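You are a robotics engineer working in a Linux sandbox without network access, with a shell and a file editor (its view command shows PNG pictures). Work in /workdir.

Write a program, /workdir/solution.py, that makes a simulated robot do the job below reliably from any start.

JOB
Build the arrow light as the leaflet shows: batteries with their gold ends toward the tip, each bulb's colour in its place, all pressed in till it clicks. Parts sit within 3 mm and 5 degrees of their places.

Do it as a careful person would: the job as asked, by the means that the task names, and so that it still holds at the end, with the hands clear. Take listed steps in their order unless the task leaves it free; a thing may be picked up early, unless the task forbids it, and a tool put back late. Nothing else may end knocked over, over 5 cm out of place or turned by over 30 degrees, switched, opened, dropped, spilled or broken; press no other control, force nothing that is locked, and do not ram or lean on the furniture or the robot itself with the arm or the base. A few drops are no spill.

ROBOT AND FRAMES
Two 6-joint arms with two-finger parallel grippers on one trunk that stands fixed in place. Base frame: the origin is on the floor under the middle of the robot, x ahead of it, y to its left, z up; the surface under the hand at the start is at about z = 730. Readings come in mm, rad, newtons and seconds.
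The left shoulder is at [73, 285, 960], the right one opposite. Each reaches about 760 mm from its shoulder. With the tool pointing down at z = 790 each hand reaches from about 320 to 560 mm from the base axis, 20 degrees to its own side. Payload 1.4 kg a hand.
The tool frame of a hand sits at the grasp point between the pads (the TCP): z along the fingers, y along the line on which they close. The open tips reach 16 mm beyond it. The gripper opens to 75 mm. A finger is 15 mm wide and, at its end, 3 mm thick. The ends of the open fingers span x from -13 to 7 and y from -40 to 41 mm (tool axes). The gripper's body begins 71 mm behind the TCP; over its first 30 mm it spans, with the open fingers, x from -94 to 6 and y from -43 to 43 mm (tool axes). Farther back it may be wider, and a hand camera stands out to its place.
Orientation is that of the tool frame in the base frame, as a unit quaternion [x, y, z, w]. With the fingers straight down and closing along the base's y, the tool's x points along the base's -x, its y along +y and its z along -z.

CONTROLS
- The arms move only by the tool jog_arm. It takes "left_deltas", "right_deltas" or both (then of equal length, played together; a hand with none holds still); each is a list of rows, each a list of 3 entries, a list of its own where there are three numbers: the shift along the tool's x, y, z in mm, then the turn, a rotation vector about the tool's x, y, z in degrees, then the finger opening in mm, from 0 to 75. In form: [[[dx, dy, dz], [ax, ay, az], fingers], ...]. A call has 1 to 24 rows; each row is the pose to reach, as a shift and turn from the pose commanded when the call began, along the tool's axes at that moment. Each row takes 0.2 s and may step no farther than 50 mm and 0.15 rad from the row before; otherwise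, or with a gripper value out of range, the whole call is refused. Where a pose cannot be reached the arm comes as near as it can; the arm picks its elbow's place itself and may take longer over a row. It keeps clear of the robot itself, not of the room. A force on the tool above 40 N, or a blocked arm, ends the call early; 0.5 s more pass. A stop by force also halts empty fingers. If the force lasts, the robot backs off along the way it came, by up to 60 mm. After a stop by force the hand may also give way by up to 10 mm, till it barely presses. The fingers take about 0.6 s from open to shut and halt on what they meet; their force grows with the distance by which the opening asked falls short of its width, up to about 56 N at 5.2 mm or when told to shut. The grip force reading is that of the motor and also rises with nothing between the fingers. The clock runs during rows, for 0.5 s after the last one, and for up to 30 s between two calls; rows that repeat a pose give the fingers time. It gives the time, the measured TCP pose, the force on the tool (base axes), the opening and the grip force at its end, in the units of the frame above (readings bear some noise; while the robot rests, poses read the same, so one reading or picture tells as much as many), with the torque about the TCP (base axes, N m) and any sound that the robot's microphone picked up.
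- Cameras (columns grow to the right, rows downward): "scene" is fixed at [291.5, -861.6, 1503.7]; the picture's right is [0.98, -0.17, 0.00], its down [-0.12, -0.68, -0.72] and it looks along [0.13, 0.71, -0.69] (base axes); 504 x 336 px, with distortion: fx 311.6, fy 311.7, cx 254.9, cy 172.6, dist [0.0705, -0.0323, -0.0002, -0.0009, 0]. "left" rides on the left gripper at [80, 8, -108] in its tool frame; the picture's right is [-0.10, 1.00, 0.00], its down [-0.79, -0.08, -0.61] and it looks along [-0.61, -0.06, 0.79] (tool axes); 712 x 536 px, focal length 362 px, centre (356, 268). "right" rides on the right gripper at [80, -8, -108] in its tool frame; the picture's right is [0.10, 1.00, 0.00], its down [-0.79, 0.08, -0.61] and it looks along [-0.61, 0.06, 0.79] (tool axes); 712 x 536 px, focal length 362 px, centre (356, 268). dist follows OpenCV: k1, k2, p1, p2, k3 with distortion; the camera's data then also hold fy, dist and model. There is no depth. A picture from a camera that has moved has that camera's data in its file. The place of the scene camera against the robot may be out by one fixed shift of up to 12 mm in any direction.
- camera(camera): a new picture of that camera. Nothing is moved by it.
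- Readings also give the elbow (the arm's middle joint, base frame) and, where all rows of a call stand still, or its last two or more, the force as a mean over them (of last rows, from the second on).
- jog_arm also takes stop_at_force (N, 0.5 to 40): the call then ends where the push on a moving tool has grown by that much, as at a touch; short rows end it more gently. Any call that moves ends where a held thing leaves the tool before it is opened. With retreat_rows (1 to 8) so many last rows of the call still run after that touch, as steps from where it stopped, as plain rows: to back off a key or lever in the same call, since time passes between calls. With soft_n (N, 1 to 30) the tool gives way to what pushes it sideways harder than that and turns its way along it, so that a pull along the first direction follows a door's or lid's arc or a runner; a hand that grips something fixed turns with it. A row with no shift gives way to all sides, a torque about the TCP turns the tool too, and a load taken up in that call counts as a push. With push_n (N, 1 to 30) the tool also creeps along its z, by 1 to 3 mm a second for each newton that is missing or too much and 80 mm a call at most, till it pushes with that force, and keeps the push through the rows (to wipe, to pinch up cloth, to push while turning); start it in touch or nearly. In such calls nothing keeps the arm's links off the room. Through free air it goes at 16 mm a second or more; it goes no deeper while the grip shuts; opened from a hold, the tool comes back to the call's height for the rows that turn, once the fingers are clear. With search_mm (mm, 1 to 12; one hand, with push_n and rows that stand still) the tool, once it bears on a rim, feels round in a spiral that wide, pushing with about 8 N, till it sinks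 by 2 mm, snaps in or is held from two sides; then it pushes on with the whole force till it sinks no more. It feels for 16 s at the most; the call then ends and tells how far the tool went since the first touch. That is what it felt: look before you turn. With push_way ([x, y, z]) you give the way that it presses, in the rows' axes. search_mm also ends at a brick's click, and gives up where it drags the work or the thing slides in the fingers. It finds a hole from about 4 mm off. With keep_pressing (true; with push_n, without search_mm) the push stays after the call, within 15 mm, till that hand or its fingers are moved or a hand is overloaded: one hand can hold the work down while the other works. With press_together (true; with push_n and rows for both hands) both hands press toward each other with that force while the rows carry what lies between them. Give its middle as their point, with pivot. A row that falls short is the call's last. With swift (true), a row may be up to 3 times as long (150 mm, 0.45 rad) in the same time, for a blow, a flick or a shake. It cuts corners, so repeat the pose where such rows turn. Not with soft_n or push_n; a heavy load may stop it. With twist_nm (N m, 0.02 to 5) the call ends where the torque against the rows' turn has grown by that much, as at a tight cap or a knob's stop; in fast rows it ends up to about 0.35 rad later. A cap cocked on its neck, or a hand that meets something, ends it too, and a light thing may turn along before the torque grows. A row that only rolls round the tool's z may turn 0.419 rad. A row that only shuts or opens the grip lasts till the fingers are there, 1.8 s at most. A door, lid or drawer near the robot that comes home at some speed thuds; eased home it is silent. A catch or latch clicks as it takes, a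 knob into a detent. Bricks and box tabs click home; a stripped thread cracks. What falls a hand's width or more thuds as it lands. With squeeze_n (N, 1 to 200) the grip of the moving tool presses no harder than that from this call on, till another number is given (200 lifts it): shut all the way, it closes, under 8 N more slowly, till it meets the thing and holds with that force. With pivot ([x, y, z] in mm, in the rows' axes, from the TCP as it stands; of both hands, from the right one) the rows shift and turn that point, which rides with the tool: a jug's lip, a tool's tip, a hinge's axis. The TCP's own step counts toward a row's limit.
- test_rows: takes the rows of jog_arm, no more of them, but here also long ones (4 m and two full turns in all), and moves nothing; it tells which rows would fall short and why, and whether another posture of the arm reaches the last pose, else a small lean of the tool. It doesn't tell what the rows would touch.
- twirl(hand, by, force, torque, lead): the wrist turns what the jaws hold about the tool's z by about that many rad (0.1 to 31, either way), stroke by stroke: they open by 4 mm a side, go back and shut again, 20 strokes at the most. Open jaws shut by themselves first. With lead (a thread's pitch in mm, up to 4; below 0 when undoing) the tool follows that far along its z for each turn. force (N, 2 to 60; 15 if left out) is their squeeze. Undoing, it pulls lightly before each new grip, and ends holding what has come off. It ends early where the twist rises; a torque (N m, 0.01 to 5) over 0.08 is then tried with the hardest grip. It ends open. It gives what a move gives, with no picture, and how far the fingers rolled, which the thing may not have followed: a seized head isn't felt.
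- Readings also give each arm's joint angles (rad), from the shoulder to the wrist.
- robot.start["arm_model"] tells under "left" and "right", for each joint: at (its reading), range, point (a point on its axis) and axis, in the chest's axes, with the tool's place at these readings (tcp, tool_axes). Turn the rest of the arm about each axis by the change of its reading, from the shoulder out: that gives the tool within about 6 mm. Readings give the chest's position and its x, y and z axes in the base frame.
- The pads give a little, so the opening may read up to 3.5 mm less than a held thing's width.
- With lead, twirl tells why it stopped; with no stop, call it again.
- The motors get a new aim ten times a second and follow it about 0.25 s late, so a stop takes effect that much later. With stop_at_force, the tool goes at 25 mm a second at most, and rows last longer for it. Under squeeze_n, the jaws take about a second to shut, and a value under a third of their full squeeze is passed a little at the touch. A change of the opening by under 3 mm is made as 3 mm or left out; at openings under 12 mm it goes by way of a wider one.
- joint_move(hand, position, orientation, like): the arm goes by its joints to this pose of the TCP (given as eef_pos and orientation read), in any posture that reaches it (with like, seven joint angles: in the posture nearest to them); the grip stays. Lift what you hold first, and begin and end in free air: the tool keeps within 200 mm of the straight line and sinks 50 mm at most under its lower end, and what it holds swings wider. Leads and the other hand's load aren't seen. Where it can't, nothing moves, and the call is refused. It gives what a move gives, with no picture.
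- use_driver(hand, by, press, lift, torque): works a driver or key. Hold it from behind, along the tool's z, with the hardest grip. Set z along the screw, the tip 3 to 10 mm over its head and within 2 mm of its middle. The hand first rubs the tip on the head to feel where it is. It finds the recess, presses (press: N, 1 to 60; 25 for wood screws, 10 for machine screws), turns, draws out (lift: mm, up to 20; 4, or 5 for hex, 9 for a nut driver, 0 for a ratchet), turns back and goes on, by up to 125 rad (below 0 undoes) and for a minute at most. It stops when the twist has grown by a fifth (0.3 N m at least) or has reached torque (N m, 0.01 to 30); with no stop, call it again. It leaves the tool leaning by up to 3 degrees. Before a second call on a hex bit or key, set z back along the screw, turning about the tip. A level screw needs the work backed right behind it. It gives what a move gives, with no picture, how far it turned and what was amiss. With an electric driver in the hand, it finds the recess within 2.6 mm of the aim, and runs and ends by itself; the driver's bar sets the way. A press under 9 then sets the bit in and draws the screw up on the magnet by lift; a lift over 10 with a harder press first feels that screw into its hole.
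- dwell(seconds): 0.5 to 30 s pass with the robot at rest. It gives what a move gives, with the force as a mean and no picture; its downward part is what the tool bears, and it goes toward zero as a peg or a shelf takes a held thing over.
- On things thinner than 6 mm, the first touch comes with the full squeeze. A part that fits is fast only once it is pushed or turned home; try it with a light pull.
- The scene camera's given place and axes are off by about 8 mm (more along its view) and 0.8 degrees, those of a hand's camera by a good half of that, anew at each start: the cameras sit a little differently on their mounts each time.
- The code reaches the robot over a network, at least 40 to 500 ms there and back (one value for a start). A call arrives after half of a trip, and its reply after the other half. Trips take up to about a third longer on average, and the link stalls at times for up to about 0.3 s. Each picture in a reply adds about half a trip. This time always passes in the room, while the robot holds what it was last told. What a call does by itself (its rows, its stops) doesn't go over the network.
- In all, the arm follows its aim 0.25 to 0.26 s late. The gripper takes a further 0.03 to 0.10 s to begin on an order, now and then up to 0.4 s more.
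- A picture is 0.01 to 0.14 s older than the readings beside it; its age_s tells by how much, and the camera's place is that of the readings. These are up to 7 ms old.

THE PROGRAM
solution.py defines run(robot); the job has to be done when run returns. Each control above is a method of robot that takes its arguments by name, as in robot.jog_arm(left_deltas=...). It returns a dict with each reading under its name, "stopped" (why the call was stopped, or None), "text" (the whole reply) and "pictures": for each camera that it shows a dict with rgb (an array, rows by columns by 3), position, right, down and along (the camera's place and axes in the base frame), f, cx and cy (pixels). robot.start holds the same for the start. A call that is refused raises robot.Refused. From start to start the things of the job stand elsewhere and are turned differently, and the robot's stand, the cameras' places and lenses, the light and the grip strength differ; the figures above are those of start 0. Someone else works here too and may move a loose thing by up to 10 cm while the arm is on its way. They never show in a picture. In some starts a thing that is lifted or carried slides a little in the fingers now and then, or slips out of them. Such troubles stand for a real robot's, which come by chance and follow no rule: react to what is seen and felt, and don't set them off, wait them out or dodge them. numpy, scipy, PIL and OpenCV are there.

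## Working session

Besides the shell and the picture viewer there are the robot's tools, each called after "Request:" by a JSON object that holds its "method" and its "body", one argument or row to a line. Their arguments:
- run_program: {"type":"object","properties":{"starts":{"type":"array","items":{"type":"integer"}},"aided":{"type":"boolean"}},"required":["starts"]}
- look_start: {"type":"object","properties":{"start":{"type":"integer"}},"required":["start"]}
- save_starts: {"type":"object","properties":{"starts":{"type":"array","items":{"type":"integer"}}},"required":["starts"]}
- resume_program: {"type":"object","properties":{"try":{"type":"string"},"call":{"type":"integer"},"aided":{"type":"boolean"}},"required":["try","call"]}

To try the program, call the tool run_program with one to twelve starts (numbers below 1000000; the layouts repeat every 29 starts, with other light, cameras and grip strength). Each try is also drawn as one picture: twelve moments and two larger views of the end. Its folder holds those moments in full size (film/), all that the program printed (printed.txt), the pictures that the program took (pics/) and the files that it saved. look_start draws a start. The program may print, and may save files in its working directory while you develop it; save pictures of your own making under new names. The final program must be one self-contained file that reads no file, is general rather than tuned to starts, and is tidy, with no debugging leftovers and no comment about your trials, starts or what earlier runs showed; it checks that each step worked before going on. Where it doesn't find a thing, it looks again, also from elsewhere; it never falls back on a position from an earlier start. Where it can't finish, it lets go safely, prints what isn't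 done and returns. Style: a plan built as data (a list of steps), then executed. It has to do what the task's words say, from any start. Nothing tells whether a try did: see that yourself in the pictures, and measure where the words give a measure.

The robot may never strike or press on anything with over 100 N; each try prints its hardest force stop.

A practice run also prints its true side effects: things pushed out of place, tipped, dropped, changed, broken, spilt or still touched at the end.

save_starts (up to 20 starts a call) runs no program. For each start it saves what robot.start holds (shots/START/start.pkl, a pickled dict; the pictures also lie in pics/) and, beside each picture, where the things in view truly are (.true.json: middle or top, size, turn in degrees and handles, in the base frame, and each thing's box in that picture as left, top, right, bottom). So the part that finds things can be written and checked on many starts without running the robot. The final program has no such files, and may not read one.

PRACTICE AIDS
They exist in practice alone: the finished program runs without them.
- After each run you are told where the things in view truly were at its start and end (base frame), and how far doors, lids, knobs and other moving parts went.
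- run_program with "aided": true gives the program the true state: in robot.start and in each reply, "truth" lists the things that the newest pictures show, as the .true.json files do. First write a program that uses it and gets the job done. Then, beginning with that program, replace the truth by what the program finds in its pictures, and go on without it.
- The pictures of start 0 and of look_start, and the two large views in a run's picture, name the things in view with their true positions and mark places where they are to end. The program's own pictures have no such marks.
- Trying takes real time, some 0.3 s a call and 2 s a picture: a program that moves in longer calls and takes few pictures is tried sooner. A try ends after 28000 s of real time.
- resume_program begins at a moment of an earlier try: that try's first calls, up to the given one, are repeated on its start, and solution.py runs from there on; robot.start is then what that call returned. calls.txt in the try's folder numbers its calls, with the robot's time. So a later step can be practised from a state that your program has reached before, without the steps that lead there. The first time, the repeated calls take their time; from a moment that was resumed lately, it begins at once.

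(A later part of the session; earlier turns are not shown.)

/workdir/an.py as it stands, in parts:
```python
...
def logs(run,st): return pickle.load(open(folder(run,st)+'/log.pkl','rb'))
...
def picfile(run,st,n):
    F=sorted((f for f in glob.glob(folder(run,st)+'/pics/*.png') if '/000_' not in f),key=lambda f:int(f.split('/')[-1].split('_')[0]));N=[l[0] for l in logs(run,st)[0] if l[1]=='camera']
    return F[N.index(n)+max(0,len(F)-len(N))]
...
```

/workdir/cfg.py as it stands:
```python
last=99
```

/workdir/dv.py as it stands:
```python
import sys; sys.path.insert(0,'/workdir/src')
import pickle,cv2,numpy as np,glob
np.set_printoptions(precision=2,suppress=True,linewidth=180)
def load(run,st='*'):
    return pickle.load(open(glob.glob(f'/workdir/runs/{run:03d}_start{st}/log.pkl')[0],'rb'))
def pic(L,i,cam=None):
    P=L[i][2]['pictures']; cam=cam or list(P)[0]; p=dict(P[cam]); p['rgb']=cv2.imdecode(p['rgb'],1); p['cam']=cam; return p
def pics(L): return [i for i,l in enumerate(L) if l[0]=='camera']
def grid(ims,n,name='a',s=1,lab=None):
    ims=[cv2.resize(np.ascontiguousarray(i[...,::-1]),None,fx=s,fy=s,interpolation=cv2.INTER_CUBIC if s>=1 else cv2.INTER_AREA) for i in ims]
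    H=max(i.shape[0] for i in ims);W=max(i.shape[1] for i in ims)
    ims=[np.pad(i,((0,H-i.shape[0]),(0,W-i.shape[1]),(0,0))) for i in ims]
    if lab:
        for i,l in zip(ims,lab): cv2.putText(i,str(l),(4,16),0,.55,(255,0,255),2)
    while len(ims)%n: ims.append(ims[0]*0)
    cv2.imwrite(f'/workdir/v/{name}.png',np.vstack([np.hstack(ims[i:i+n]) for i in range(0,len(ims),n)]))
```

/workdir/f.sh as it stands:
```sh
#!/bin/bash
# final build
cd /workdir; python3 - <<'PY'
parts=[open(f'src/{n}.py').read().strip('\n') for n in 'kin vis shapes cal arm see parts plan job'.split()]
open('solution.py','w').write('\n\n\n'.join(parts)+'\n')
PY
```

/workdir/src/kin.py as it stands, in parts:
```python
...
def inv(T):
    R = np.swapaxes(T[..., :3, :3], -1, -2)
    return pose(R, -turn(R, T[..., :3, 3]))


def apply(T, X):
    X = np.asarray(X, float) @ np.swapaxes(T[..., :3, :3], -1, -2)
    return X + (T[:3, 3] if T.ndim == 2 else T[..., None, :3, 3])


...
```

View /workdir/runs/046_start93/film.png

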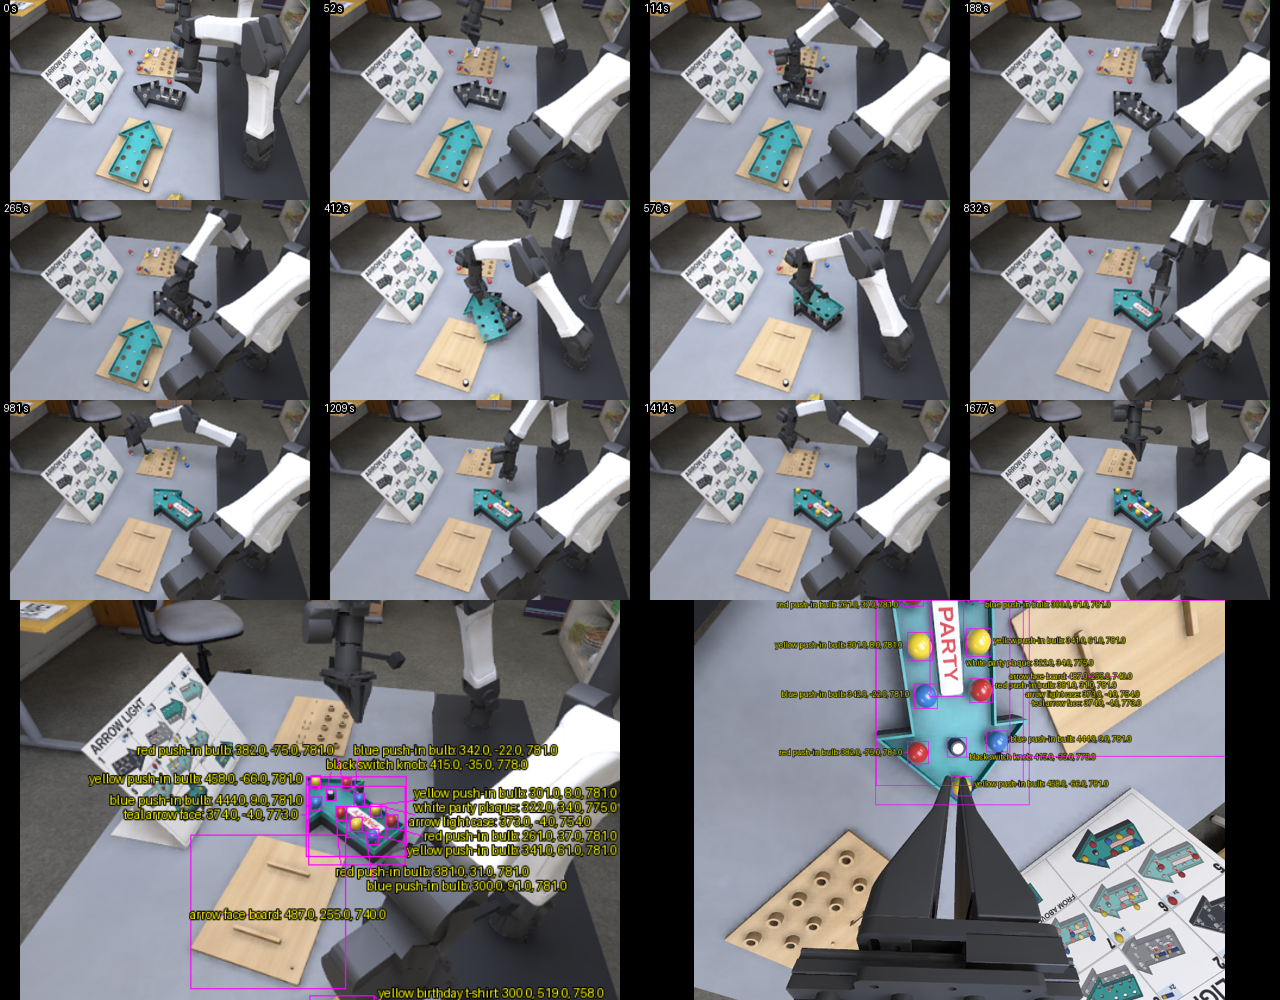

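```bash
cd /workdir && cat an.py | head -40; ls runs/046_start93/pics | head -30
```

```text
exec(open('solution.py').read())
import sys,glob,json
from dv import grid
def folder(run,st): return glob.glob(f'/workdir/runs/{run:03d}_start{st}')[0]
import functools
@functools.cache
def logs(run,st): return pickle.load(open(folder(run,st)+'/log.pkl','rb'))
def getview(run,st,d):
    f=picfile(run,st,d['n']);p=json.load(open(f[:-3]+'json'));p['rgb']=cv2.imread(f)[...,::-1]
    v=View(p,d['white']);v.hand,v.q,v.camera,v.tool=d['hand'],d['q'],d['camera'],d['tool'];v.mask=finger_mask(v,d['mount'],d['width'],4);v.found={};v.d=d;return v
def viewat(run,st,n): return getview(run,st,[d for d in logs(run,st)[1] if d['n']==n][0])
def u8(v): return np.clip(v.im,0,255).astype(np.uint8)
def crop(v,X,half=28,size=300,*shapes):
    c=v.sees(X);s=size/2/(half*v.f/apply(inv(v.camera),X)[2]);M=np.array([[s,0,size/2-s*c[0]],[0,s,size/2-s*c[1]]])
    im=cv2.warpAffine(u8(v),M,(size,size),flags=cv2.INTER_CUBIC)
    for shape,T in shapes:
        for p in v.sees(apply(T,shape.samples(v,inv(v.camera)@T)[0])): cv2.circle(im,tuple(np.round(M@[*p,1]).astype(int).tolist()),1,(0,255,0),-1)
    return im
def over(v,*shapes):
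    im=u8(v).copy()
    for shape,T in shapes:
        for p in v.sees(apply(T,shape.samples(v,inv(v.camera)@T)[0])): cv2.circle(im,tuple(np.round(p).astype(int).tolist()),1,(0,255,0),-1)
    return im
def calls(run,st,a,b,h):
    for n,name,k,r in logs(run,st)[0]:
        if a<=n<=b and h+'_eef_pos' in r: print(n,name,len(k.get(h+'_deltas',[])),r['clock'],ft(pose(Rot.from_quat(r[h+'_orientation']).as_matrix(),r[h+'_eef_pos'])),'F',r[h+'_ft_force'],'w',r[h+'_gripper_width'],r['stopped'] or '',r.get('heard') or '')
def state(run,st,i): return restore(folder(run,st)+f'/c{i}.pkl',None)
def picfile(run,st,n):
    F=sorted((f for f in glob.glob(folder(run,st)+'/pics/*.png') if '/000_' not in f),key=lambda f:int(f.split('/')[-1].split('_')[0]));N=[l[0] for l in logs(run,st)[0] if l[1]=='camera']
    return F[N.index(n)+max(0,len(F)-len(N))]
def load(run,st,i):
    d = named(); d['robot'] = None
    class U(pickle.Unpickler):
        def persistent_load(s, k): return d[k]
    j=U(open(folder(run,st)+f'/c{i}.pkl', 'rb')).load()[1]
    for p in j.loose: p.snags=[]
    return j
000_left.json
000_left.png
000_right.json
000_right.png
000_scene.json
000_scene.png
008_left.json
008_left.png
012_left.json
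012_left.png
017_left.json
017_left.png
021_left.json
021_left.png
030_right.json
030_right.png
034_right.json
034_right.png
038_right.json
038_right.png
042_right.json
042_right.png
047_right.json
047_right.png
051_right.json
051_right.png
055_right.json
055_right.png
060_right.json
060_right.png
```

```bash
cd /workdir && python3 - <<'PY'
exec(open('an.py').read())
# rectify the leaflet from the best hand view of each start
ims=[]
for st in range(92,104):
    best=None
    for d in logs(46,st)[1]:
        cam=d['camera']; 
        # leaflet stands behind the work area
        X=np.array([760,40,860.])
        c=apply(inv(cam),X)
        if c[2]>50:
            u=c[:2]/c[2]
            s=np.abs(u*[1,1.3]-[0,-.3]).max()+c[2]/1500
            if best is None or s<best[0]: best=(s,d)
    im=cv2.imread(picfile(46,st,best[1]['n']))[...,::-1].copy()
    cv2.putText(im,str(st),(5,25),0,.8,(255,0,0),2)
    ims.append(im)
grid(ims[:6],3)
PY
```

```text
(no output)
```

View /workdir/v/a.png

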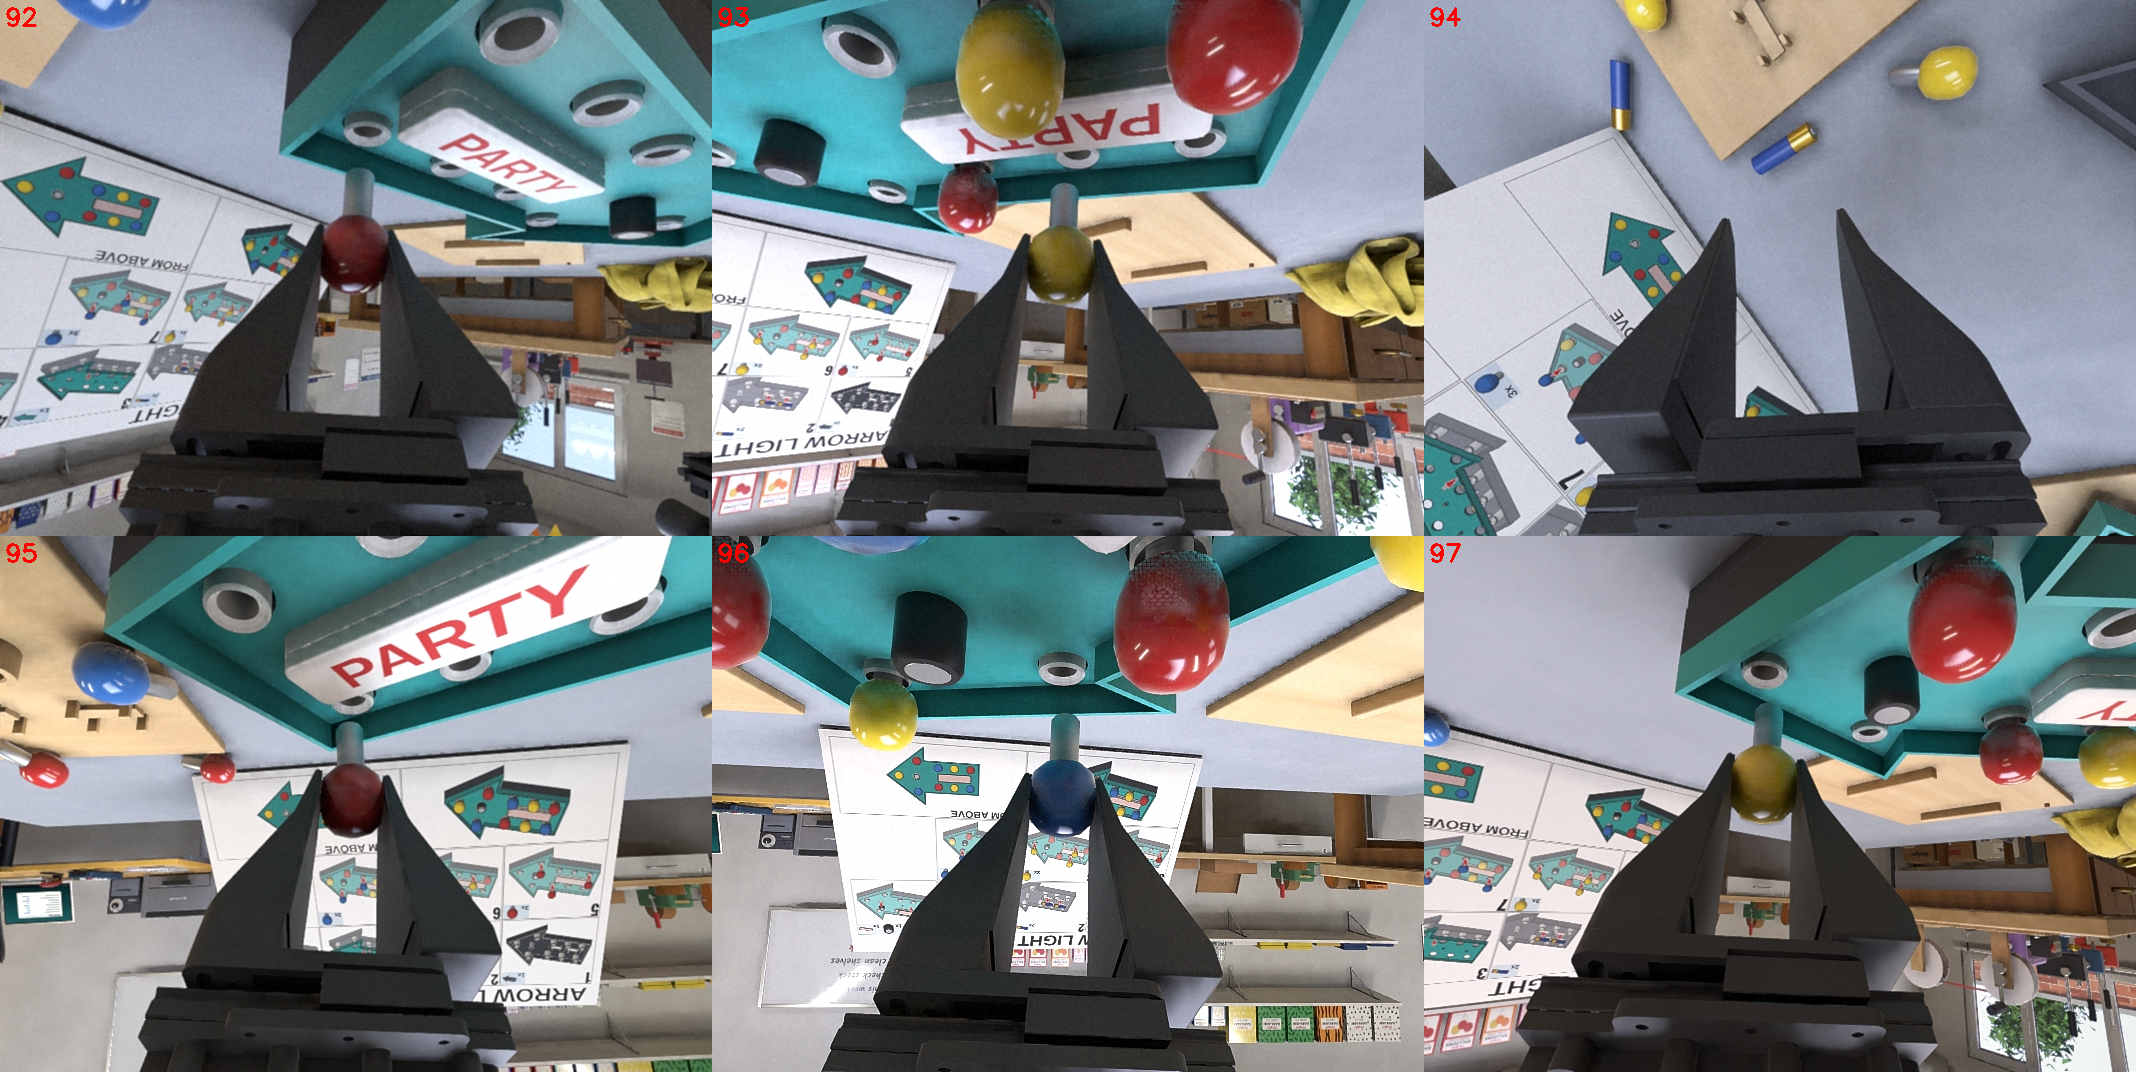

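```bash
cd /workdir && ./f.sh && python3 unused.py && python3 -m py_compile solution.py && grep -n "open(\|pickle\|truth\|import " solution.py; md5sum solution.py; cp solution.py final_v1.py
```

```text
unused attr __doc__ 1474
unused attr __doc__ 1663
unused attr __doc__ 1688
2516 lines; longest 140 over 140: 0
5:import copy
6:import itertools
7:from collections import namedtuple
9:import cv2
10:import numpy as np
11:from scipy.spatial import ConvexHull
12:from scipy.spatial.transform import Rotation as Rot
8f459466533b2be1fc7c87263864dedf  solution.py
```

Request:
{"method": "run_program", "body": {
  "starts": [104,105,106,107,108,109,110,111,112,113,114,115]
}}

```text
start 104: the program ran to its end; ended at 1381 s after 835 calls; force stops 0; side effects: none; picture: runs/047_start104/film.png
truly, at the start (base frame, mm): arrow light case middle [415.0, 78.0, 754.0], turned -5.0 degrees; teal arrow face middle [482.0, 382.0, 760.0], turned -99.0 degrees; white party plaque middle [396.0, -403.0, 744.0], turned -92.0 degrees; blue and gold battery middle [515.0, -150.0, 746.0], turned -92.0 degrees; blue and gold battery middle [389.0, -140.0, 743.0], turned -163.0 degrees; red push-in bulb middle [447.0, -403.0, 743.0], turned -133.0 degrees; yellow push-in bulb middle [565.0, -462.0, 741.0], turned 53.0 degrees; blue push-in bulb middle [598.0, -151.0, 750.0], turned -143.0 degrees; red push-in bulb middle [481.0, -220.0, 762.0], turned -91.0 degrees; yellow push-in bulb middle [597.0, -237.0, 752.0], turned -157.0 degrees; blue push-in bulb middle [617.0, -361.0, 750.0], turned 23.0 degrees; red push-in bulb middle [558.0, -284.0, 751.0], turned 149.0 degrees; yellow push-in bulb middle [324.0, -195.0, 741.0], turned -22.0 degrees; blue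 push-in bulb middle [371.0, -288.0, 741.0], turned -153.0 degrees; bulb board middle [509.0, -248.0, 741.0], turned -91.0 degrees; arrow face board middle [483.0, 384.0, 740.0], turned -99.0 degrees
truly, at the end (base frame, mm): arrow light case middle [371.0, 21.0, 754.0], turned -36.0 degrees; teal arrow face middle [371.0, 21.0, 773.0], turned -36.0 degrees; white party plaque middle [319.0, 59.0, 775.0], turned -36.0 degrees; black switch knob middle [413.0, -9.0, 778.0], turned -107.0 degrees; red push-in bulb middle [259.0, 62.0, 781.0], turned -128.0 degrees; yellow push-in bulb middle [456.0, -41.0, 781.0], turned 31.0 degrees; blue push-in bulb middle [340.0, 3.0, 781.0], turned -123.0 degrees; red push-in bulb middle [380.0, -50.0, 781.0], turned -47.0 degrees; yellow push-in bulb middle [299.0, 33.0, 781.0], turned -114.0 degrees; blue push-in bulb middle [441.0, 34.0, 781.0], turned -142.0 degrees; red push-in bulb middle [378.0, 57.0, 781.0], turned -157.0 degrees; yellow push-in bulb middle [338.0, 86.0, 781.0], turned -157.0 degrees; blue push-in bulb middle [298.0, 115.0, 781.0], turned -122.0 degrees; yellow birthday t-shirt middle [300.0, 669.0, 758.0], its own corners (two of the hem, then the upper outer ends) [[237.0, 687.0, 732.0], [266.0, 600.0, 732.0], [296.0, 573.0, 731.0], [256.0, 751.0, 731.0]], the middle of its top edge [400.0, 648.0, 732.0], 20% lying open; arrow face board middle [482.0, 384.0, 740.0], turned -99.0 degrees; bulb board middle [509.0, -248.0, 741.0], turned -91.0 degrees
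blue bulb at the neck: the fingers did not get down round the blue
The arrow light is built.

start 105: the program ran to its end; ended at 1643 s after 888 calls; force stops 1, the hardest at 40 N; side effects: none; picture: runs/047_start105/film.png
truly, at the start (base frame, mm): arrow light case middle [458.0, 29.0, 754.0], turned 173.0 degrees; teal arrow face middle [490.0, 351.0, 760.0], turned -93.0 degrees; white party plaque middle [540.0, -380.0, 746.0], turned -90.0 degrees; black switch knob middle [409.0, 484.0, 749.0], turned -93.0 degrees; blue and gold battery middle [595.0, -195.0, 746.0], turned -21.0 degrees; blue and gold battery middle [583.0, -345.0, 746.0], turned 111.0 degrees; red push-in bulb middle [460.0, -491.0, 741.0], turned 34.0 degrees; yellow push-in bulb middle [431.0, -148.0, 750.0], turned 78.0 degrees; blue push-in bulb middle [372.0, -330.0, 743.0], turned -151.0 degrees; red push-in bulb middle [359.0, -255.0, 741.0], turned 121.0 degrees; yellow push-in bulb middle [637.0, -375.0, 741.0], turned -113.0 degrees; blue push-in bulb middle [356.0, -229.0, 741.0], turned 155.0 degrees; red push-in bulb middle [518.0, -100.0, 741.0], turned -53.0 degrees; yellow push-in bulb middle [339.0, -356.0, 741.0], turned -28.0 degrees; blue push-in bulb middle [606.0, -260.0, 750.0], turned -126.0 degrees; bulb board middle [510.0, -295.0, 741.0], turned -90.0 degrees
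truly, at the end (base frame, mm): arrow light case middle [356.0, -59.0, 754.0], turned 48.0 degrees; teal arrow face middle [357.0, -59.0, 773.0], turned 48.0 degrees; white party plaque middle [313.0, -107.0, 775.0], turned 48.0 degrees; black switch knob middle [391.0, -20.0, 778.0], turned -97.0 degrees; red push-in bulb middle [428.0, -57.0, 781.0], turned 132.0 degrees; yellow push-in bulb middle [288.0, -84.0, 781.0], turned 101.0 degrees; blue push-in bulb middle [351.0, 13.0, 781.0], turned 11.0 degrees; red push-in bulb middle [303.0, -166.0, 781.0], turned 118.0 degrees; yellow push-in bulb middle [337.0, -129.0, 781.0], turned 48.0 degrees; blue push-in bulb middle [254.0, -121.0, 781.0], turned -108.0 degrees; red push-in bulb middle [322.0, -47.0, 781.0], turned -102.0 degrees; yellow push-in bulb middle [427.0, 19.0, 781.0], turned 93.0 degrees; blue push-in bulb middle [371.0, -92.0, 781.0], turned 139.0 degrees; yellow birthday t-shirt middle [300.0, 619.0, 758.0], its own corners (two of the hem, then the upper outer ends) [[237.0, 637.0, 732.0], [266.0, 550.0, 732.0], [296.0, 523.0, 731.0], [256.0, 701.0, 731.0]], the middle of its top edge [400.0, 598.0, 732.0], 20% lying open; arrow face board middle [490.0, 354.0, 740.0], turned -93.0 degrees; bulb board middle [510.0, -295.0, 741.0], turned -90.0 degrees
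The arrow light is built.

start 106: the program ran to its end; ended at 1461 s after 848 calls; force stops 0; side effects: none; picture: runs/047_start106/film.png
truly, at the start (base frame, mm): arrow light case middle [458.0, -17.0, 754.0], turned -176.0 degrees; teal arrow face middle [478.0, 302.0, 760.0], turned -89.0 degrees; white party plaque middle [594.0, -500.0, 744.0], turned -147.0 degrees; black switch knob middle [389.0, 429.0, 749.0], turned -89.0 degrees; blue and gold battery middle [540.0, -245.0, 750.0], turned -90.0 degrees; blue and gold battery middle [367.0, -260.0, 737.0], turned -94.0 degrees; red push-in bulb middle [605.0, -263.0, 750.0], turned -151.0 degrees; yellow push-in bulb middle [380.0, -405.0, 741.0], turned -177.0 degrees; blue push-in bulb middle [619.0, -364.0, 750.0], turned -6.0 degrees; red push-in bulb middle [605.0, -189.0, 741.0], turned 36.0 degrees; yellow push-in bulb middle [513.0, -416.0, 750.0], turned 99.0 degrees; blue push-in bulb middle [368.0, -165.0, 741.0], turned -28.0 degrees; red push-in bulb middle [482.0, -263.0, 762.0], turned -90.0 degrees; yellow push-in bulb middle [510.0, -476.0, 750.0], turned -101.0 degrees; blue push-in bulb middle [508.0, -554.0, 741.0], turned -135.0 degrees; arrow face board middle [478.0, 305.0, 740.0], turned -89.0 degrees
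truly, at the end (base frame, mm): arrow light case middle [413.0, -44.0, 754.0], turned 133.0 degrees; teal arrow face middle [413.0, -44.0, 773.0], turned 133.0 degrees; white party plaque middle [456.0, -92.0, 775.0], turned 133.0 degrees; black switch knob middle [378.0, -5.0, 778.0], turned -119.0 degrees; red push-in bulb middle [418.0, 28.0, 781.0], turned -81.0 degrees; yellow push-in bulb middle [342.0, 33.0, 781.0], turned 128.0 degrees; blue push-in bulb middle [448.0, -32.0, 781.0], turned 162.0 degrees; red push-in bulb middle [515.0, -106.0, 781.0], turned -111.0 degrees; yellow push-in bulb middle [433.0, -114.0, 781.0], turned -154.0 degrees; blue push-in bulb middle [467.0, -151.0, 781.0], turned -163.0 degrees; red push-in bulb middle [399.0, -77.0, 781.0], turned -35.0 degrees; yellow push-in bulb middle [481.0, -69.0, 781.0], turned 172.0 degrees; blue push-in bulb middle [342.0, -43.0, 781.0], turned 179.0 degrees; yellow birthday t-shirt middle [300.0, 569.0, 758.0], its own corners (two of the hem, then the upper outer ends) [[237.0, 587.0, 732.0], [266.0, 500.0, 732.0], [296.0, 473.0, 731.0], [256.0, 651.0, 731.0]], the middle of its top edge [400.0, 548.0, 732.0], 20% lying open; arrow face board middle [478.0, 305.0, 740.0], turned -89.0 degrees; bulb board middle [508.0, -348.0, 741.0], turned -90.0 degrees
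The arrow light is built.

start 107: the program ran to its end; ended at 1582 s after 839 calls; force stops 0; side effects: none; picture: runs/047_start107/film.png
truly, at the start (base frame, mm): arrow light case middle [451.0, 9.0, 754.0], turned -178.0 degrees; teal arrow face middle [507.0, 360.0, 760.0], turned -88.0 degrees; white party plaque middle [600.0, -269.0, 746.0], turned -110.0 degrees; black switch knob middle [414.0, 484.0, 749.0], turned -88.0 degrees; blue and gold battery middle [609.0, -153.0, 746.0], turned -69.0 degrees; blue and gold battery middle [378.0, -335.0, 737.0], turned 86.0 degrees; red push-in bulb middle [430.0, -405.0, 762.0], turned -90.0 degrees; yellow push-in bulb middle [452.0, -101.0, 741.0], turned 47.0 degrees; blue push-in bulb middle [555.0, -375.0, 750.0], turned -10.0 degrees; red push-in bulb middle [499.0, -166.0, 750.0], turned -132.0 degrees; yellow push-in bulb middle [686.0, -441.0, 741.0], turned 148.0 degrees; blue push-in bulb middle [519.0, -437.0, 750.0], turned -117.0 degrees; red push-in bulb middle [574.0, -131.0, 743.0], turned 42.0 degrees; yellow push-in bulb middle [572.0, -449.0, 743.0], turned -132.0 degrees; blue push-in bulb middle [430.0, -350.0, 762.0], turned -90.0 degrees; bulb board middle [510.0, -295.0, 741.0], turned -90.0 degrees
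truly, at the end (base frame, mm): arrow light case middle [372.0, 23.0, 754.0], turned -36.0 degrees; teal arrow face middle [372.0, 24.0, 773.0], turned -36.0 degrees; white party plaque middle [319.0, 61.0, 775.0], turned -36.0 degrees; black switch knob middle [415.0, -8.0, 778.0], turned -154.0 degrees; red push-in bulb middle [381.0, -48.0, 781.0], turned -39.0 degrees; yellow push-in bulb middle [301.0, 34.0, 781.0], turned 124.0 degrees; blue push-in bulb middle [443.0, 36.0, 781.0], turned 53.0 degrees; red push-in bulb middle [380.0, 58.0, 781.0], turned -135.0 degrees; yellow push-in bulb middle [457.0, -39.0, 781.0], turned -162.0 degrees; blue push-in bulb middle [299.0, 117.0, 781.0], turned -124.0 degrees; red push-in bulb middle [260.0, 64.0, 781.0], turned -22.0 degrees; yellow push-in bulb middle [339.0, 88.0, 781.0], turned -90.0 degrees; blue push-in bulb middle [341.0, 5.0, 781.0], turned 58.0 degrees; yellow birthday t-shirt middle [300.0, 619.0, 758.0], its own corners (two of the hem, then the upper outer ends) [[237.0, 637.0, 732.0], [266.0, 550.0, 732.0], [296.0, 523.0, 731.0], [256.0, 701.0, 731.0]], the middle of its top edge [400.0, 598.0, 732.0], 20% lying open; arrow face board middle [507.0, 362.0, 740.0], turned -87.0 degrees; bulb board middle [510.0, -295.0, 741.0], turned -90.0 degrees
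The arrow light is built.

start 108: the program ran to its end; ended at 1472 s after 835 calls; force stops 0; side effects: none; picture: runs/047_start108/film.png
truly, at the start (base frame, mm): arrow light case middle [482.0, 10.0, 754.0], turned -173.0 degrees; teal arrow face middle [571.0, 313.0, 760.0], turned -86.0 degrees; white party plaque middle [590.0, -430.0, 746.0], turned -90.0 degrees; black switch knob middle [476.0, 434.0, 749.0], turned -86.0 degrees; blue and gold battery middle [642.0, -388.0, 746.0], turned 97.0 degrees; blue and gold battery middle [590.0, -340.0, 750.0], turned 97.0 degrees; red push-in bulb middle [556.0, -504.0, 743.0], turned -53.0 degrees; yellow push-in bulb middle [540.0, -204.0, 750.0], turned -29.0 degrees; blue push-in bulb middle [732.0, -430.0, 741.0], turned -139.0 degrees; red push-in bulb middle [429.0, -365.0, 741.0], turned -149.0 degrees; yellow push-in bulb middle [647.0, -296.0, 750.0], turned -14.0 degrees; blue push-in bulb middle [480.0, -290.0, 762.0], turned -90.0 degrees; red push-in bulb middle [440.0, -509.0, 741.0], turned -94.0 degrees; yellow push-in bulb middle [651.0, -129.0, 743.0], turned -164.0 degrees; blue push-in bulb middle [480.0, -400.0, 762.0], turned -90.0 degrees
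truly, at the end (base frame, mm): arrow light case middle [380.0, -99.0, 754.0], turned 180.0 degrees; teal arrow face middle [379.0, -99.0, 773.0], turned 180.0 degrees; white party plaque middle [444.0, -99.0, 775.0], turned 180.0 degrees; black switch knob middle [327.0, -98.0, 778.0], turned -94.0 degrees; red push-in bulb middle [394.0, -132.0, 781.0], turned -128.0 degrees; yellow push-in bulb middle [445.0, -66.0, 781.0], turned -95.0 degrees; blue push-in bulb middle [395.0, -66.0, 781.0], turned -3.0 degrees; red push-in bulb middle [495.0, -67.0, 781.0], turned 141.0 degrees; yellow push-in bulb middle [444.0, -132.0, 781.0], turned 168.0 degrees; blue push-in bulb middle [494.0, -133.0, 781.0], turned -29.0 degrees; red push-in bulb middle [331.0, -46.0, 781.0], turned 61.0 degrees; yellow push-in bulb middle [274.0, -98.0, 781.0], turned 26.0 degrees; blue push-in bulb middle [330.0, -150.0, 781.0], turned -101.0 degrees; yellow birthday t-shirt middle [350.0, 569.0, 758.0], its own corners (two of the hem, then the upper outer ends) [[287.0, 587.0, 732.0], [316.0, 500.0, 732.0], [346.0, 473.0, 731.0], [306.0, 651.0, 731.0]], the middle of its top edge [450.0, 548.0, 732.0], 20% lying open; bulb board middle [559.0, -345.0, 741.0], turned -90.0 degrees; arrow face board middle [572.0, 315.0, 740.0], turned -87.0 degrees
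The arrow light is built.

start 109: the program ran to its end; ended at 1673 s after 844 calls; force stops 0; side effects: none; picture: runs/047_start109/film.png
truly, at the start (base frame, mm): arrow light case middle [462.0, -9.0, 754.0], turned 168.0 degrees; teal arrow face middle [516.0, 314.0, 760.0], turned -91.0 degrees; white party plaque middle [540.0, -437.0, 746.0], turned -93.0 degrees; blue and gold battery middle [603.0, -478.0, 746.0], turned 15.0 degrees; blue and gold battery middle [436.0, -315.0, 746.0], turned 27.0 degrees; red push-in bulb middle [483.0, -512.0, 741.0], turned -106.0 degrees; yellow push-in bulb middle [526.0, -188.0, 743.0], turned 87.0 degrees; blue push-in bulb middle [482.0, -432.0, 762.0], turned -93.0 degrees; red push-in bulb middle [592.0, -326.0, 750.0], turned 145.0 degrees; yellow push-in bulb middle [428.0, -142.0, 741.0], turned -61.0 degrees; blue push-in bulb middle [622.0, -156.0, 741.0], turned 47.0 degrees; red push-in bulb middle [628.0, -426.0, 743.0], turned 107.0 degrees; yellow push-in bulb middle [615.0, -371.0, 750.0], turned 11.0 degrees; blue push-in bulb middle [431.0, -402.0, 762.0], turned -93.0 degrees; bulb board middle [514.0, -351.0, 741.0], turned -93.0 degrees
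truly, at the end (base frame, mm): arrow light case middle [355.0, -38.0, 754.0], turned 48.0 degrees; teal arrow face middle [354.0, -38.0, 773.0], turned 48.0 degrees; white party plaque middle [311.0, -86.0, 775.0], turned 48.0 degrees; black switch knob middle [390.0, 1.0, 778.0], turned -92.0 degrees; red push-in bulb middle [427.0, -36.0, 781.0], turned 44.0 degrees; yellow push-in bulb middle [287.0, -64.0, 781.0], turned -147.0 degrees; blue push-in bulb middle [254.0, -101.0, 781.0], turned 101.0 degrees; red push-in bulb middle [321.0, -27.0, 781.0], turned -82.0 degrees; yellow push-in bulb middle [425.0, 41.0, 781.0], turned -83.0 degrees; blue push-in bulb middle [349.0, 34.0, 781.0], turned 118.0 degrees; red push-in bulb middle [303.0, -145.0, 781.0], turned -144.0 degrees; yellow push-in bulb middle [336.0, -108.0, 781.0], turned -70.0 degrees; blue push-in bulb middle [370.0, -71.0, 781.0], turned -44.0 degrees; yellow birthday t-shirt middle [300.0, 569.0, 758.0], its own corners (two of the hem, then the upper outer ends) [[237.0, 587.0, 732.0], [266.0, 500.0, 732.0], [296.0, 473.0, 731.0], [256.0, 651.0, 731.0]], the middle of its top edge [400.0, 548.0, 732.0], 20% lying open; arrow face board middle [516.0, 316.0, 740.0], turned -91.0 degrees; bulb board middle [514.0, -351.0, 741.0], turned -93.0 degrees
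blue bulb at the neck: the blue is not where it was
The arrow light is built.

start 110: the program ran to its end; ended at 1547 s after 905 calls; force stops 0; side effects: none; picture: runs/047_start110/film.png
truly, at the start (base frame, mm): arrow light case middle [462.0, 93.0, 754.0], turned -159.0 degrees; teal arrow face middle [501.0, 430.0, 760.0], turned -79.0 degrees; white party plaque middle [540.0, -330.0, 746.0], turned -90.0 degrees; black switch knob middle [390.0, 538.0, 749.0], turned -79.0 degrees; blue and gold battery middle [506.0, -174.0, 746.0], turned -145.0 degrees; blue and gold battery middle [612.0, -379.0, 746.0], turned -179.0 degrees; red push-in bulb middle [430.0, -355.0, 762.0], turned -90.0 degrees; yellow push-in bulb middle [472.0, -117.0, 750.0], turned 43.0 degrees; blue push-in bulb middle [377.0, -200.0, 741.0], turned 131.0 degrees; red push-in bulb middle [333.0, -151.0, 741.0], turned 39.0 degrees; yellow push-in bulb middle [600.0, -249.0, 750.0], turned 95.0 degrees; blue push-in bulb middle [438.0, -438.0, 741.0], turned -44.0 degrees; red push-in bulb middle [580.0, -159.0, 750.0], turned 102.0 degrees; yellow push-in bulb middle [622.0, -58.0, 741.0], turned 21.0 degrees; blue push-in bulb middle [584.0, -321.0, 750.0], turned -180.0 degrees; arrow face board middle [501.0, 432.0, 740.0], turned -79.0 degrees
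truly, at the end (base frame, mm): arrow light case middle [370.0, 19.0, 754.0], turned -36.0 degrees; teal arrow face middle [370.0, 18.0, 773.0], turned -36.0 degrees; white party plaque middle [318.0, 56.0, 775.0], turned -36.0 degrees; black switch knob middle [413.0, -12.0, 778.0], turned -161.0 degrees; red push-in bulb middle [380.0, -52.0, 781.0], turned -44.0 degrees; yellow push-in bulb middle [337.0, 84.0, 781.0], turned -123.0 degrees; blue push-in bulb middle [339.0, 1.0, 781.0], turned -121.0 degrees; red push-in bulb middle [378.0, 54.0, 781.0], turned -49.0 degrees; yellow push-in bulb middle [299.0, 30.0, 781.0], turned -114.0 degrees; blue push-in bulb middle [441.0, 32.0, 781.0], turned -109.0 degrees; red push-in bulb middle [258.0, 59.0, 781.0], turned -109.0 degrees; yellow push-in bulb middle [456.0, -43.0, 781.0], turned 52.0 degrees; blue push-in bulb middle [297.0, 113.0, 781.0], turned -155.0 degrees; yellow birthday t-shirt middle [300.0, 669.0, 758.0], its own corners (two of the hem, then the upper outer ends) [[237.0, 687.0, 732.0], [266.0, 600.0, 732.0], [296.0, 573.0, 731.0], [256.0, 751.0, 731.0]], the middle of its top edge [400.0, 648.0, 732.0], 20% lying open; arrow face board middle [501.0, 433.0, 740.0], turned -79.0 degrees; bulb board middle [510.0, -245.0, 741.0], turned -90.0 degrees
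case: stopped in row 11 (right hand): the arm was blocked; the commanded pose is now the measured one
The arrow light is built.

start 111: the program ran to its end; ended at 1568 s after 901 calls; force stops 0; side effects: none; picture: runs/047_start111/film.png
truly, at the start (base frame, mm): arrow light case middle [463.0, -56.0, 754.0], turned 162.0 degrees; teal arrow face middle [474.0, 265.0, 760.0], turned -89.0 degrees; white party plaque middle [564.0, -455.0, 746.0], turned 86.0 degrees; blue and gold battery middle [670.0, -426.0, 737.0], turned 49.0 degrees; blue and gold battery middle [389.0, -321.0, 737.0], turned -92.0 degrees; red push-in bulb middle [606.0, -576.0, 741.0], turned 5.0 degrees; yellow push-in bulb middle [386.0, -554.0, 741.0], turned 147.0 degrees; blue push-in bulb middle [544.0, -221.0, 741.0], turned 29.0 degrees; red push-in bulb middle [482.0, -368.0, 762.0], turned -90.0 degrees; yellow push-in bulb middle [301.0, -387.0, 741.0], turned 114.0 degrees; blue push-in bulb middle [466.0, -281.0, 750.0], turned -138.0 degrees; red push-in bulb middle [509.0, -523.0, 750.0], turned 102.0 degrees; yellow push-in bulb middle [569.0, -374.0, 750.0], turned 133.0 degrees; blue push-in bulb middle [590.0, -324.0, 750.0], turned -179.0 degrees; arrow face board middle [474.0, 267.0, 740.0], turned -89.0 degrees; bulb board middle [510.0, -395.0, 741.0], turned -90.0 degrees
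truly, at the end (base frame, mm): arrow light case middle [419.0, -77.0, 754.0], turned 120.0 degrees; teal arrow face middle [418.0, -78.0, 773.0], turned 120.0 degrees; white party plaque middle [450.0, -134.0, 775.0], turned 120.0 degrees; black switch knob middle [392.0, -32.0, 778.0], turned -88.0 degrees; red push-in bulb middle [397.0, -106.0, 781.0], turned -165.0 degrees; yellow push-in bulb middle [366.0, 14.0, 781.0], turned -165.0 degrees; blue push-in bulb middle [454.0, -73.0, 781.0], turned -128.0 degrees; red push-in bulb middle [439.0, -8.0, 781.0], turned -15.0 degrees; yellow push-in bulb middle [422.0, -149.0, 781.0], turned -66.0 degrees; blue push-in bulb middle [447.0, -193.0, 781.0], turned -131.0 degrees; red push-in bulb middle [504.0, -160.0, 781.0], turned 167.0 degrees; yellow push-in bulb middle [479.0, -117.0, 781.0], turned 130.0 degrees; blue push-in bulb middle [349.0, -60.0, 781.0], turned 99.0 degrees; yellow birthday t-shirt middle [300.0, 519.0, 758.0], its own corners (two of the hem, then the upper outer ends) [[237.0, 537.0, 732.0], [266.0, 450.0, 732.0], [296.0, 423.0, 731.0], [256.0, 601.0, 731.0]], the middle of its top edge [400.0, 498.0, 732.0], 20% lying open; arrow face board middle [474.0, 267.0, 740.0], turned -89.0 degrees; bulb board middle [510.0, -395.0, 741.0], turned -90.0 degrees
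battery at the tail: the battery cannot go in as it is held
The arrow light is built.

start 112: the program ran to its end; ended at 1347 s after 827 calls; force stops 1, the hardest at 40 N; side effects: none; picture: runs/047_start112/film.png
truly, at the start (base frame, mm): arrow light case middle [453.0, -113.0, 754.0], turned -8.0 degrees; teal arrow face middle [495.0, 189.0, 760.0], turned -86.0 degrees; white party plaque middle [540.0, -530.0, 746.0], turned -90.0 degrees; black switch knob middle [397.0, 309.0, 749.0], turned -86.0 degrees; blue and gold battery middle [479.0, -495.0, 746.0], turned -30.0 degrees; blue and gold battery middle [540.0, -420.0, 750.0], turned -90.0 degrees; red push-in bulb middle [441.0, -599.0, 743.0], turned -125.0 degrees; yellow push-in bulb middle [464.0, -315.0, 750.0], turned -102.0 degrees; blue push-in bulb middle [321.0, -507.0, 741.0], turned -1.0 degrees; red push-in bulb middle [482.0, -418.0, 762.0], turned -90.0 degrees; yellow push-in bulb middle [581.0, -401.0, 750.0], turned 104.0 degrees; blue push-in bulb middle [389.0, -332.0, 743.0], turned -123.0 degrees; red push-in bulb middle [651.0, -396.0, 741.0], turned -37.0 degrees; yellow push-in bulb middle [585.0, -515.0, 750.0], turned 66.0 degrees; blue push-in bulb middle [579.0, -572.0, 752.0], turned 144.0 degrees; arrow face board middle [495.0, 191.0, 740.0], turned -86.0 degrees
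truly, at the end (base frame, mm): arrow light case middle [372.0, -102.0, 754.0], turned 36.0 degrees; teal arrow face middle [371.0, -101.0, 773.0], turned 36.0 degrees; white party plaque middle [320.0, -139.0, 775.0], turned 36.0 degrees; black switch knob middle [415.0, -70.0, 778.0], turned -143.0 degrees; red push-in bulb middle [443.0, -114.0, 781.0], turned -126.0 degrees; yellow push-in bulb middle [457.0, -39.0, 781.0], turned -155.0 degrees; blue push-in bulb middle [381.0, -30.0, 781.0], turned -152.0 degrees; red push-in bulb middle [341.0, -84.0, 781.0], turned -31.0 degrees; yellow push-in bulb middle [301.0, -113.0, 781.0], turned -119.0 degrees; blue push-in bulb middle [261.0, -143.0, 781.0], turned -91.0 degrees; red push-in bulb middle [300.0, -196.0, 781.0], turned -42.0 degrees; yellow push-in bulb middle [340.0, -166.0, 781.0], turned 161.0 degrees; blue push-in bulb middle [380.0, -137.0, 781.0], turned 104.0 degrees; yellow birthday t-shirt middle [300.0, 469.0, 758.0], its own corners (two of the hem, then the upper outer ends) [[237.0, 487.0, 732.0], [266.0, 400.0, 732.0], [296.0, 373.0, 731.0], [256.0, 551.0, 731.0]], the middle of its top edge [400.0, 448.0, 732.0], 20% lying open; arrow face board middle [495.0, 191.0, 740.0], turned -85.0 degrees
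The arrow light is built.

start 113: the program ran to its end; ended at 1558 s after 797 calls; force stops 0; side effects: none; picture: runs/047_start113/film.png
truly, at the start (base frame, mm): arrow light case middle [511.0, 41.0, 754.0], turned -89.0 degrees; teal arrow face middle [498.0, 355.0, 760.0], turned -93.0 degrees; white party plaque middle [601.0, -392.0, 746.0], turned 60.0 degrees; black switch knob middle [418.0, 487.0, 749.0], turned -93.0 degrees; blue and gold battery middle [469.0, -485.0, 737.0], turned 146.0 degrees; blue and gold battery middle [571.0, -155.0, 746.0], turned -177.0 degrees; red push-in bulb middle [365.0, -408.0, 741.0], turned 138.0 degrees; yellow push-in bulb middle [449.0, -121.0, 741.0], turned 28.0 degrees; blue push-in bulb middle [482.0, -378.0, 762.0], turned -90.0 degrees; red push-in bulb middle [482.0, -268.0, 762.0], turned -90.0 degrees; yellow push-in bulb middle [353.0, -244.0, 741.0], turned 132.0 degrees; blue push-in bulb middle [605.0, -223.0, 750.0], turned -66.0 degrees; red push-in bulb middle [595.0, -280.0, 750.0], turned -64.0 degrees; yellow push-in bulb middle [382.0, -324.0, 743.0], turned -129.0 degrees; blue push-in bulb middle [501.0, -167.0, 750.0], turned -167.0 degrees; arrow face board middle [499.0, 357.0, 740.0], turned -93.0 degrees
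truly, at the end (base frame, mm): arrow light case middle [364.0, 24.0, 754.0], turned -35.0 degrees; teal arrow face middle [365.0, 25.0, 773.0], turned -35.0 degrees; white party plaque middle [312.0, 62.0, 775.0], turned -35.0 degrees; black switch knob middle [407.0, -6.0, 778.0], turned -107.0 degrees; red push-in bulb middle [372.0, 59.0, 781.0], turned 110.0 degrees; yellow push-in bulb middle [450.0, -37.0, 781.0], turned -134.0 degrees; blue push-in bulb middle [435.0, 38.0, 781.0], turned -120.0 degrees; red push-in bulb middle [375.0, -47.0, 781.0], turned -59.0 degrees; yellow push-in bulb middle [331.0, 88.0, 781.0], turned 134.0 degrees; blue push-in bulb middle [290.0, 117.0, 781.0], turned -119.0 degrees; red push-in bulb middle [252.0, 63.0, 781.0], turned -144.0 degrees; yellow push-in bulb middle [293.0, 34.0, 781.0], turned 178.0 degrees; blue push-in bulb middle [333.0, 6.0, 781.0], turned -149.0 degrees; yellow birthday t-shirt middle [300.0, 619.0, 758.0], its own corners (two of the hem, then the upper outer ends) [[237.0, 637.0, 732.0], [266.0, 550.0, 732.0], [296.0, 523.0, 731.0], [256.0, 701.0, 731.0]], the middle of its top edge [400.0, 598.0, 732.0], 20% lying open; arrow face board middle [499.0, 357.0, 740.0], turned -93.0 degrees; bulb board middle [510.0, -295.0, 741.0], turned -90.0 degrees
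The arrow light is built.

start 114: the program ran to its end; ended at 1604 s after 767 calls; force stops 0; side effects: none; picture: runs/047_start114/film.png
truly, at the start (base frame, mm): arrow light case middle [414.0, 63.0, 754.0], turned 8.0 degrees; teal arrow face middle [516.0, 354.0, 760.0], turned -92.0 degrees; white party plaque middle [540.0, -380.0, 746.0], turned -90.0 degrees; blue and gold battery middle [381.0, -286.0, 737.0], turned 89.0 degrees; blue and gold battery middle [617.0, -286.0, 746.0], turned -27.0 degrees; red push-in bulb middle [497.0, -470.0, 741.0], turned -56.0 degrees; yellow push-in bulb middle [559.0, -238.0, 750.0], turned -72.0 degrees; blue push-in bulb middle [482.0, -378.0, 762.0], turned -90.0 degrees; red push-in bulb middle [605.0, -182.0, 750.0], turned -109.0 degrees; yellow push-in bulb middle [430.0, -295.0, 762.0], turned -90.0 degrees; blue push-in bulb middle [421.0, -456.0, 741.0], turned -139.0 degrees; red push-in bulb middle [499.0, -162.0, 750.0], turned -109.0 degrees; yellow push-in bulb middle [598.0, -412.0, 750.0], turned 120.0 degrees; blue push-in bulb middle [591.0, -327.0, 750.0], turned 47.0 degrees; arrow face board middle [516.0, 357.0, 740.0], turned -92.0 degrees; bulb board middle [510.0, -295.0, 741.0], turned -90.0 degrees
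truly, at the end (base frame, mm): arrow light case middle [358.0, -41.0, 754.0], turned 48.0 degrees; teal arrow face middle [358.0, -42.0, 773.0], turned 49.0 degrees; white party plaque middle [315.0, -90.0, 775.0], turned 49.0 degrees; black switch knob middle [392.0, -2.0, 778.0], turned -91.0 degrees; red push-in bulb middle [429.0, -39.0, 781.0], turned 91.0 degrees; yellow push-in bulb middle [340.0, -111.0, 781.0], turned 114.0 degrees; blue push-in bulb middle [257.0, -105.0, 781.0], turned -51.0 degrees; red push-in bulb middle [306.0, -149.0, 781.0], turned -78.0 degrees; yellow push-in bulb middle [428.0, 38.0, 781.0], turned -95.0 degrees; blue push-in bulb middle [373.0, -74.0, 781.0], turned 137.0 degrees; red push-in bulb middle [323.0, -30.0, 781.0], turned -77.0 degrees; yellow push-in bulb middle [290.0, -68.0, 781.0], turned 173.0 degrees; blue push-in bulb middle [352.0, 30.0, 781.0], turned -117.0 degrees; yellow birthday t-shirt middle [300.0, 619.0, 758.0], its own corners (two of the hem, then the upper outer ends) [[237.0, 637.0, 732.0], [266.0, 550.0, 732.0], [296.0, 523.0, 731.0], [256.0, 701.0, 731.0]], the middle of its top edge [400.0, 598.0, 732.0], 20% lying open; arrow face board middle [516.0, 356.0, 740.0], turned -92.0 degrees; bulb board middle [511.0, -295.0, 741.0], turned -90.0 degrees
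battery in the middle: the battery cannot go in as it is held
The arrow light is built.

start 115: the program ran to its end; ended at 1378 s after 824 calls; force stops 0; side effects: none; picture: runs/047_start115/film.png
truly, at the start (base frame, mm): arrow light case middle [500.0, 30.0, 754.0], turned -90.0 degrees; teal arrow face middle [491.0, 353.0, 760.0], turned -83.0 degrees; white party plaque middle [604.0, -364.0, 746.0], turned 81.0 degrees; black switch knob middle [388.0, 469.0, 749.0], turned -83.0 degrees; blue and gold battery middle [542.0, -326.0, 746.0], turned -1.0 degrees; blue and gold battery middle [540.0, -270.0, 750.0], turned -90.0 degrees; red push-in bulb middle [550.0, -383.0, 750.0], turned 7.0 degrees; yellow push-in bulb middle [428.0, -122.0, 741.0], turned 53.0 degrees; blue push-in bulb middle [497.0, -442.0, 750.0], turned -111.0 degrees; red push-in bulb middle [653.0, -282.0, 741.0], turned 4.0 degrees; yellow push-in bulb middle [430.0, -295.0, 762.0], turned -90.0 degrees; blue push-in bulb middle [474.0, -124.0, 741.0], turned 51.0 degrees; red push-in bulb middle [372.0, -231.0, 741.0], turned 110.0 degrees; yellow push-in bulb middle [482.0, -323.0, 762.0], turned -90.0 degrees; blue push-in bulb middle [585.0, -224.0, 750.0], turned -102.0 degrees; arrow face board middle [491.0, 356.0, 740.0], turned -83.0 degrees
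truly, at the end (base frame, mm): arrow light case middle [352.0, -41.0, 754.0], turned 60.0 degrees; teal arrow face middle [351.0, -41.0, 773.0], turned 60.0 degrees; white party plaque middle [319.0, -97.0, 775.0], turned 60.0 degrees; black switch knob middle [378.0, 4.0, 778.0], turned -91.0 degrees; red push-in bulb middle [316.0, -37.0, 781.0], turned -77.0 degrees; yellow push-in bulb middle [405.0, 50.0, 781.0], turned -133.0 degrees; blue push-in bulb middle [332.0, 28.0, 781.0], turned -157.0 degrees; red push-in bulb middle [422.0, -25.0, 781.0], turned 2.0 degrees; yellow push-in bulb middle [291.0, -80.0, 781.0], turned 120.0 degrees; blue push-in bulb middle [266.0, -124.0, 781.0], turned -88.0 degrees; red push-in bulb middle [323.0, -157.0, 781.0], turned 91.0 degrees; yellow push-in bulb middle [348.0, -114.0, 781.0], turned -104.0 degrees; blue push-in bulb middle [373.0, -70.0, 781.0], turned 116.0 degrees; yellow birthday t-shirt middle [300.0, 619.0, 758.0], its own corners (two of the hem, then the upper outer ends) [[237.0, 637.0, 732.0], [266.0, 550.0, 732.0], [296.0, 523.0, 731.0], [256.0, 701.0, 731.0]], the middle of its top edge [400.0, 598.0, 732.0], 20% lying open; arrow face board middle [490.0, 356.0, 740.0], turned -83.0 degrees; bulb board middle [510.0, -295.0, 741.0], turned -90.0 degrees
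The arrow light is built.
```

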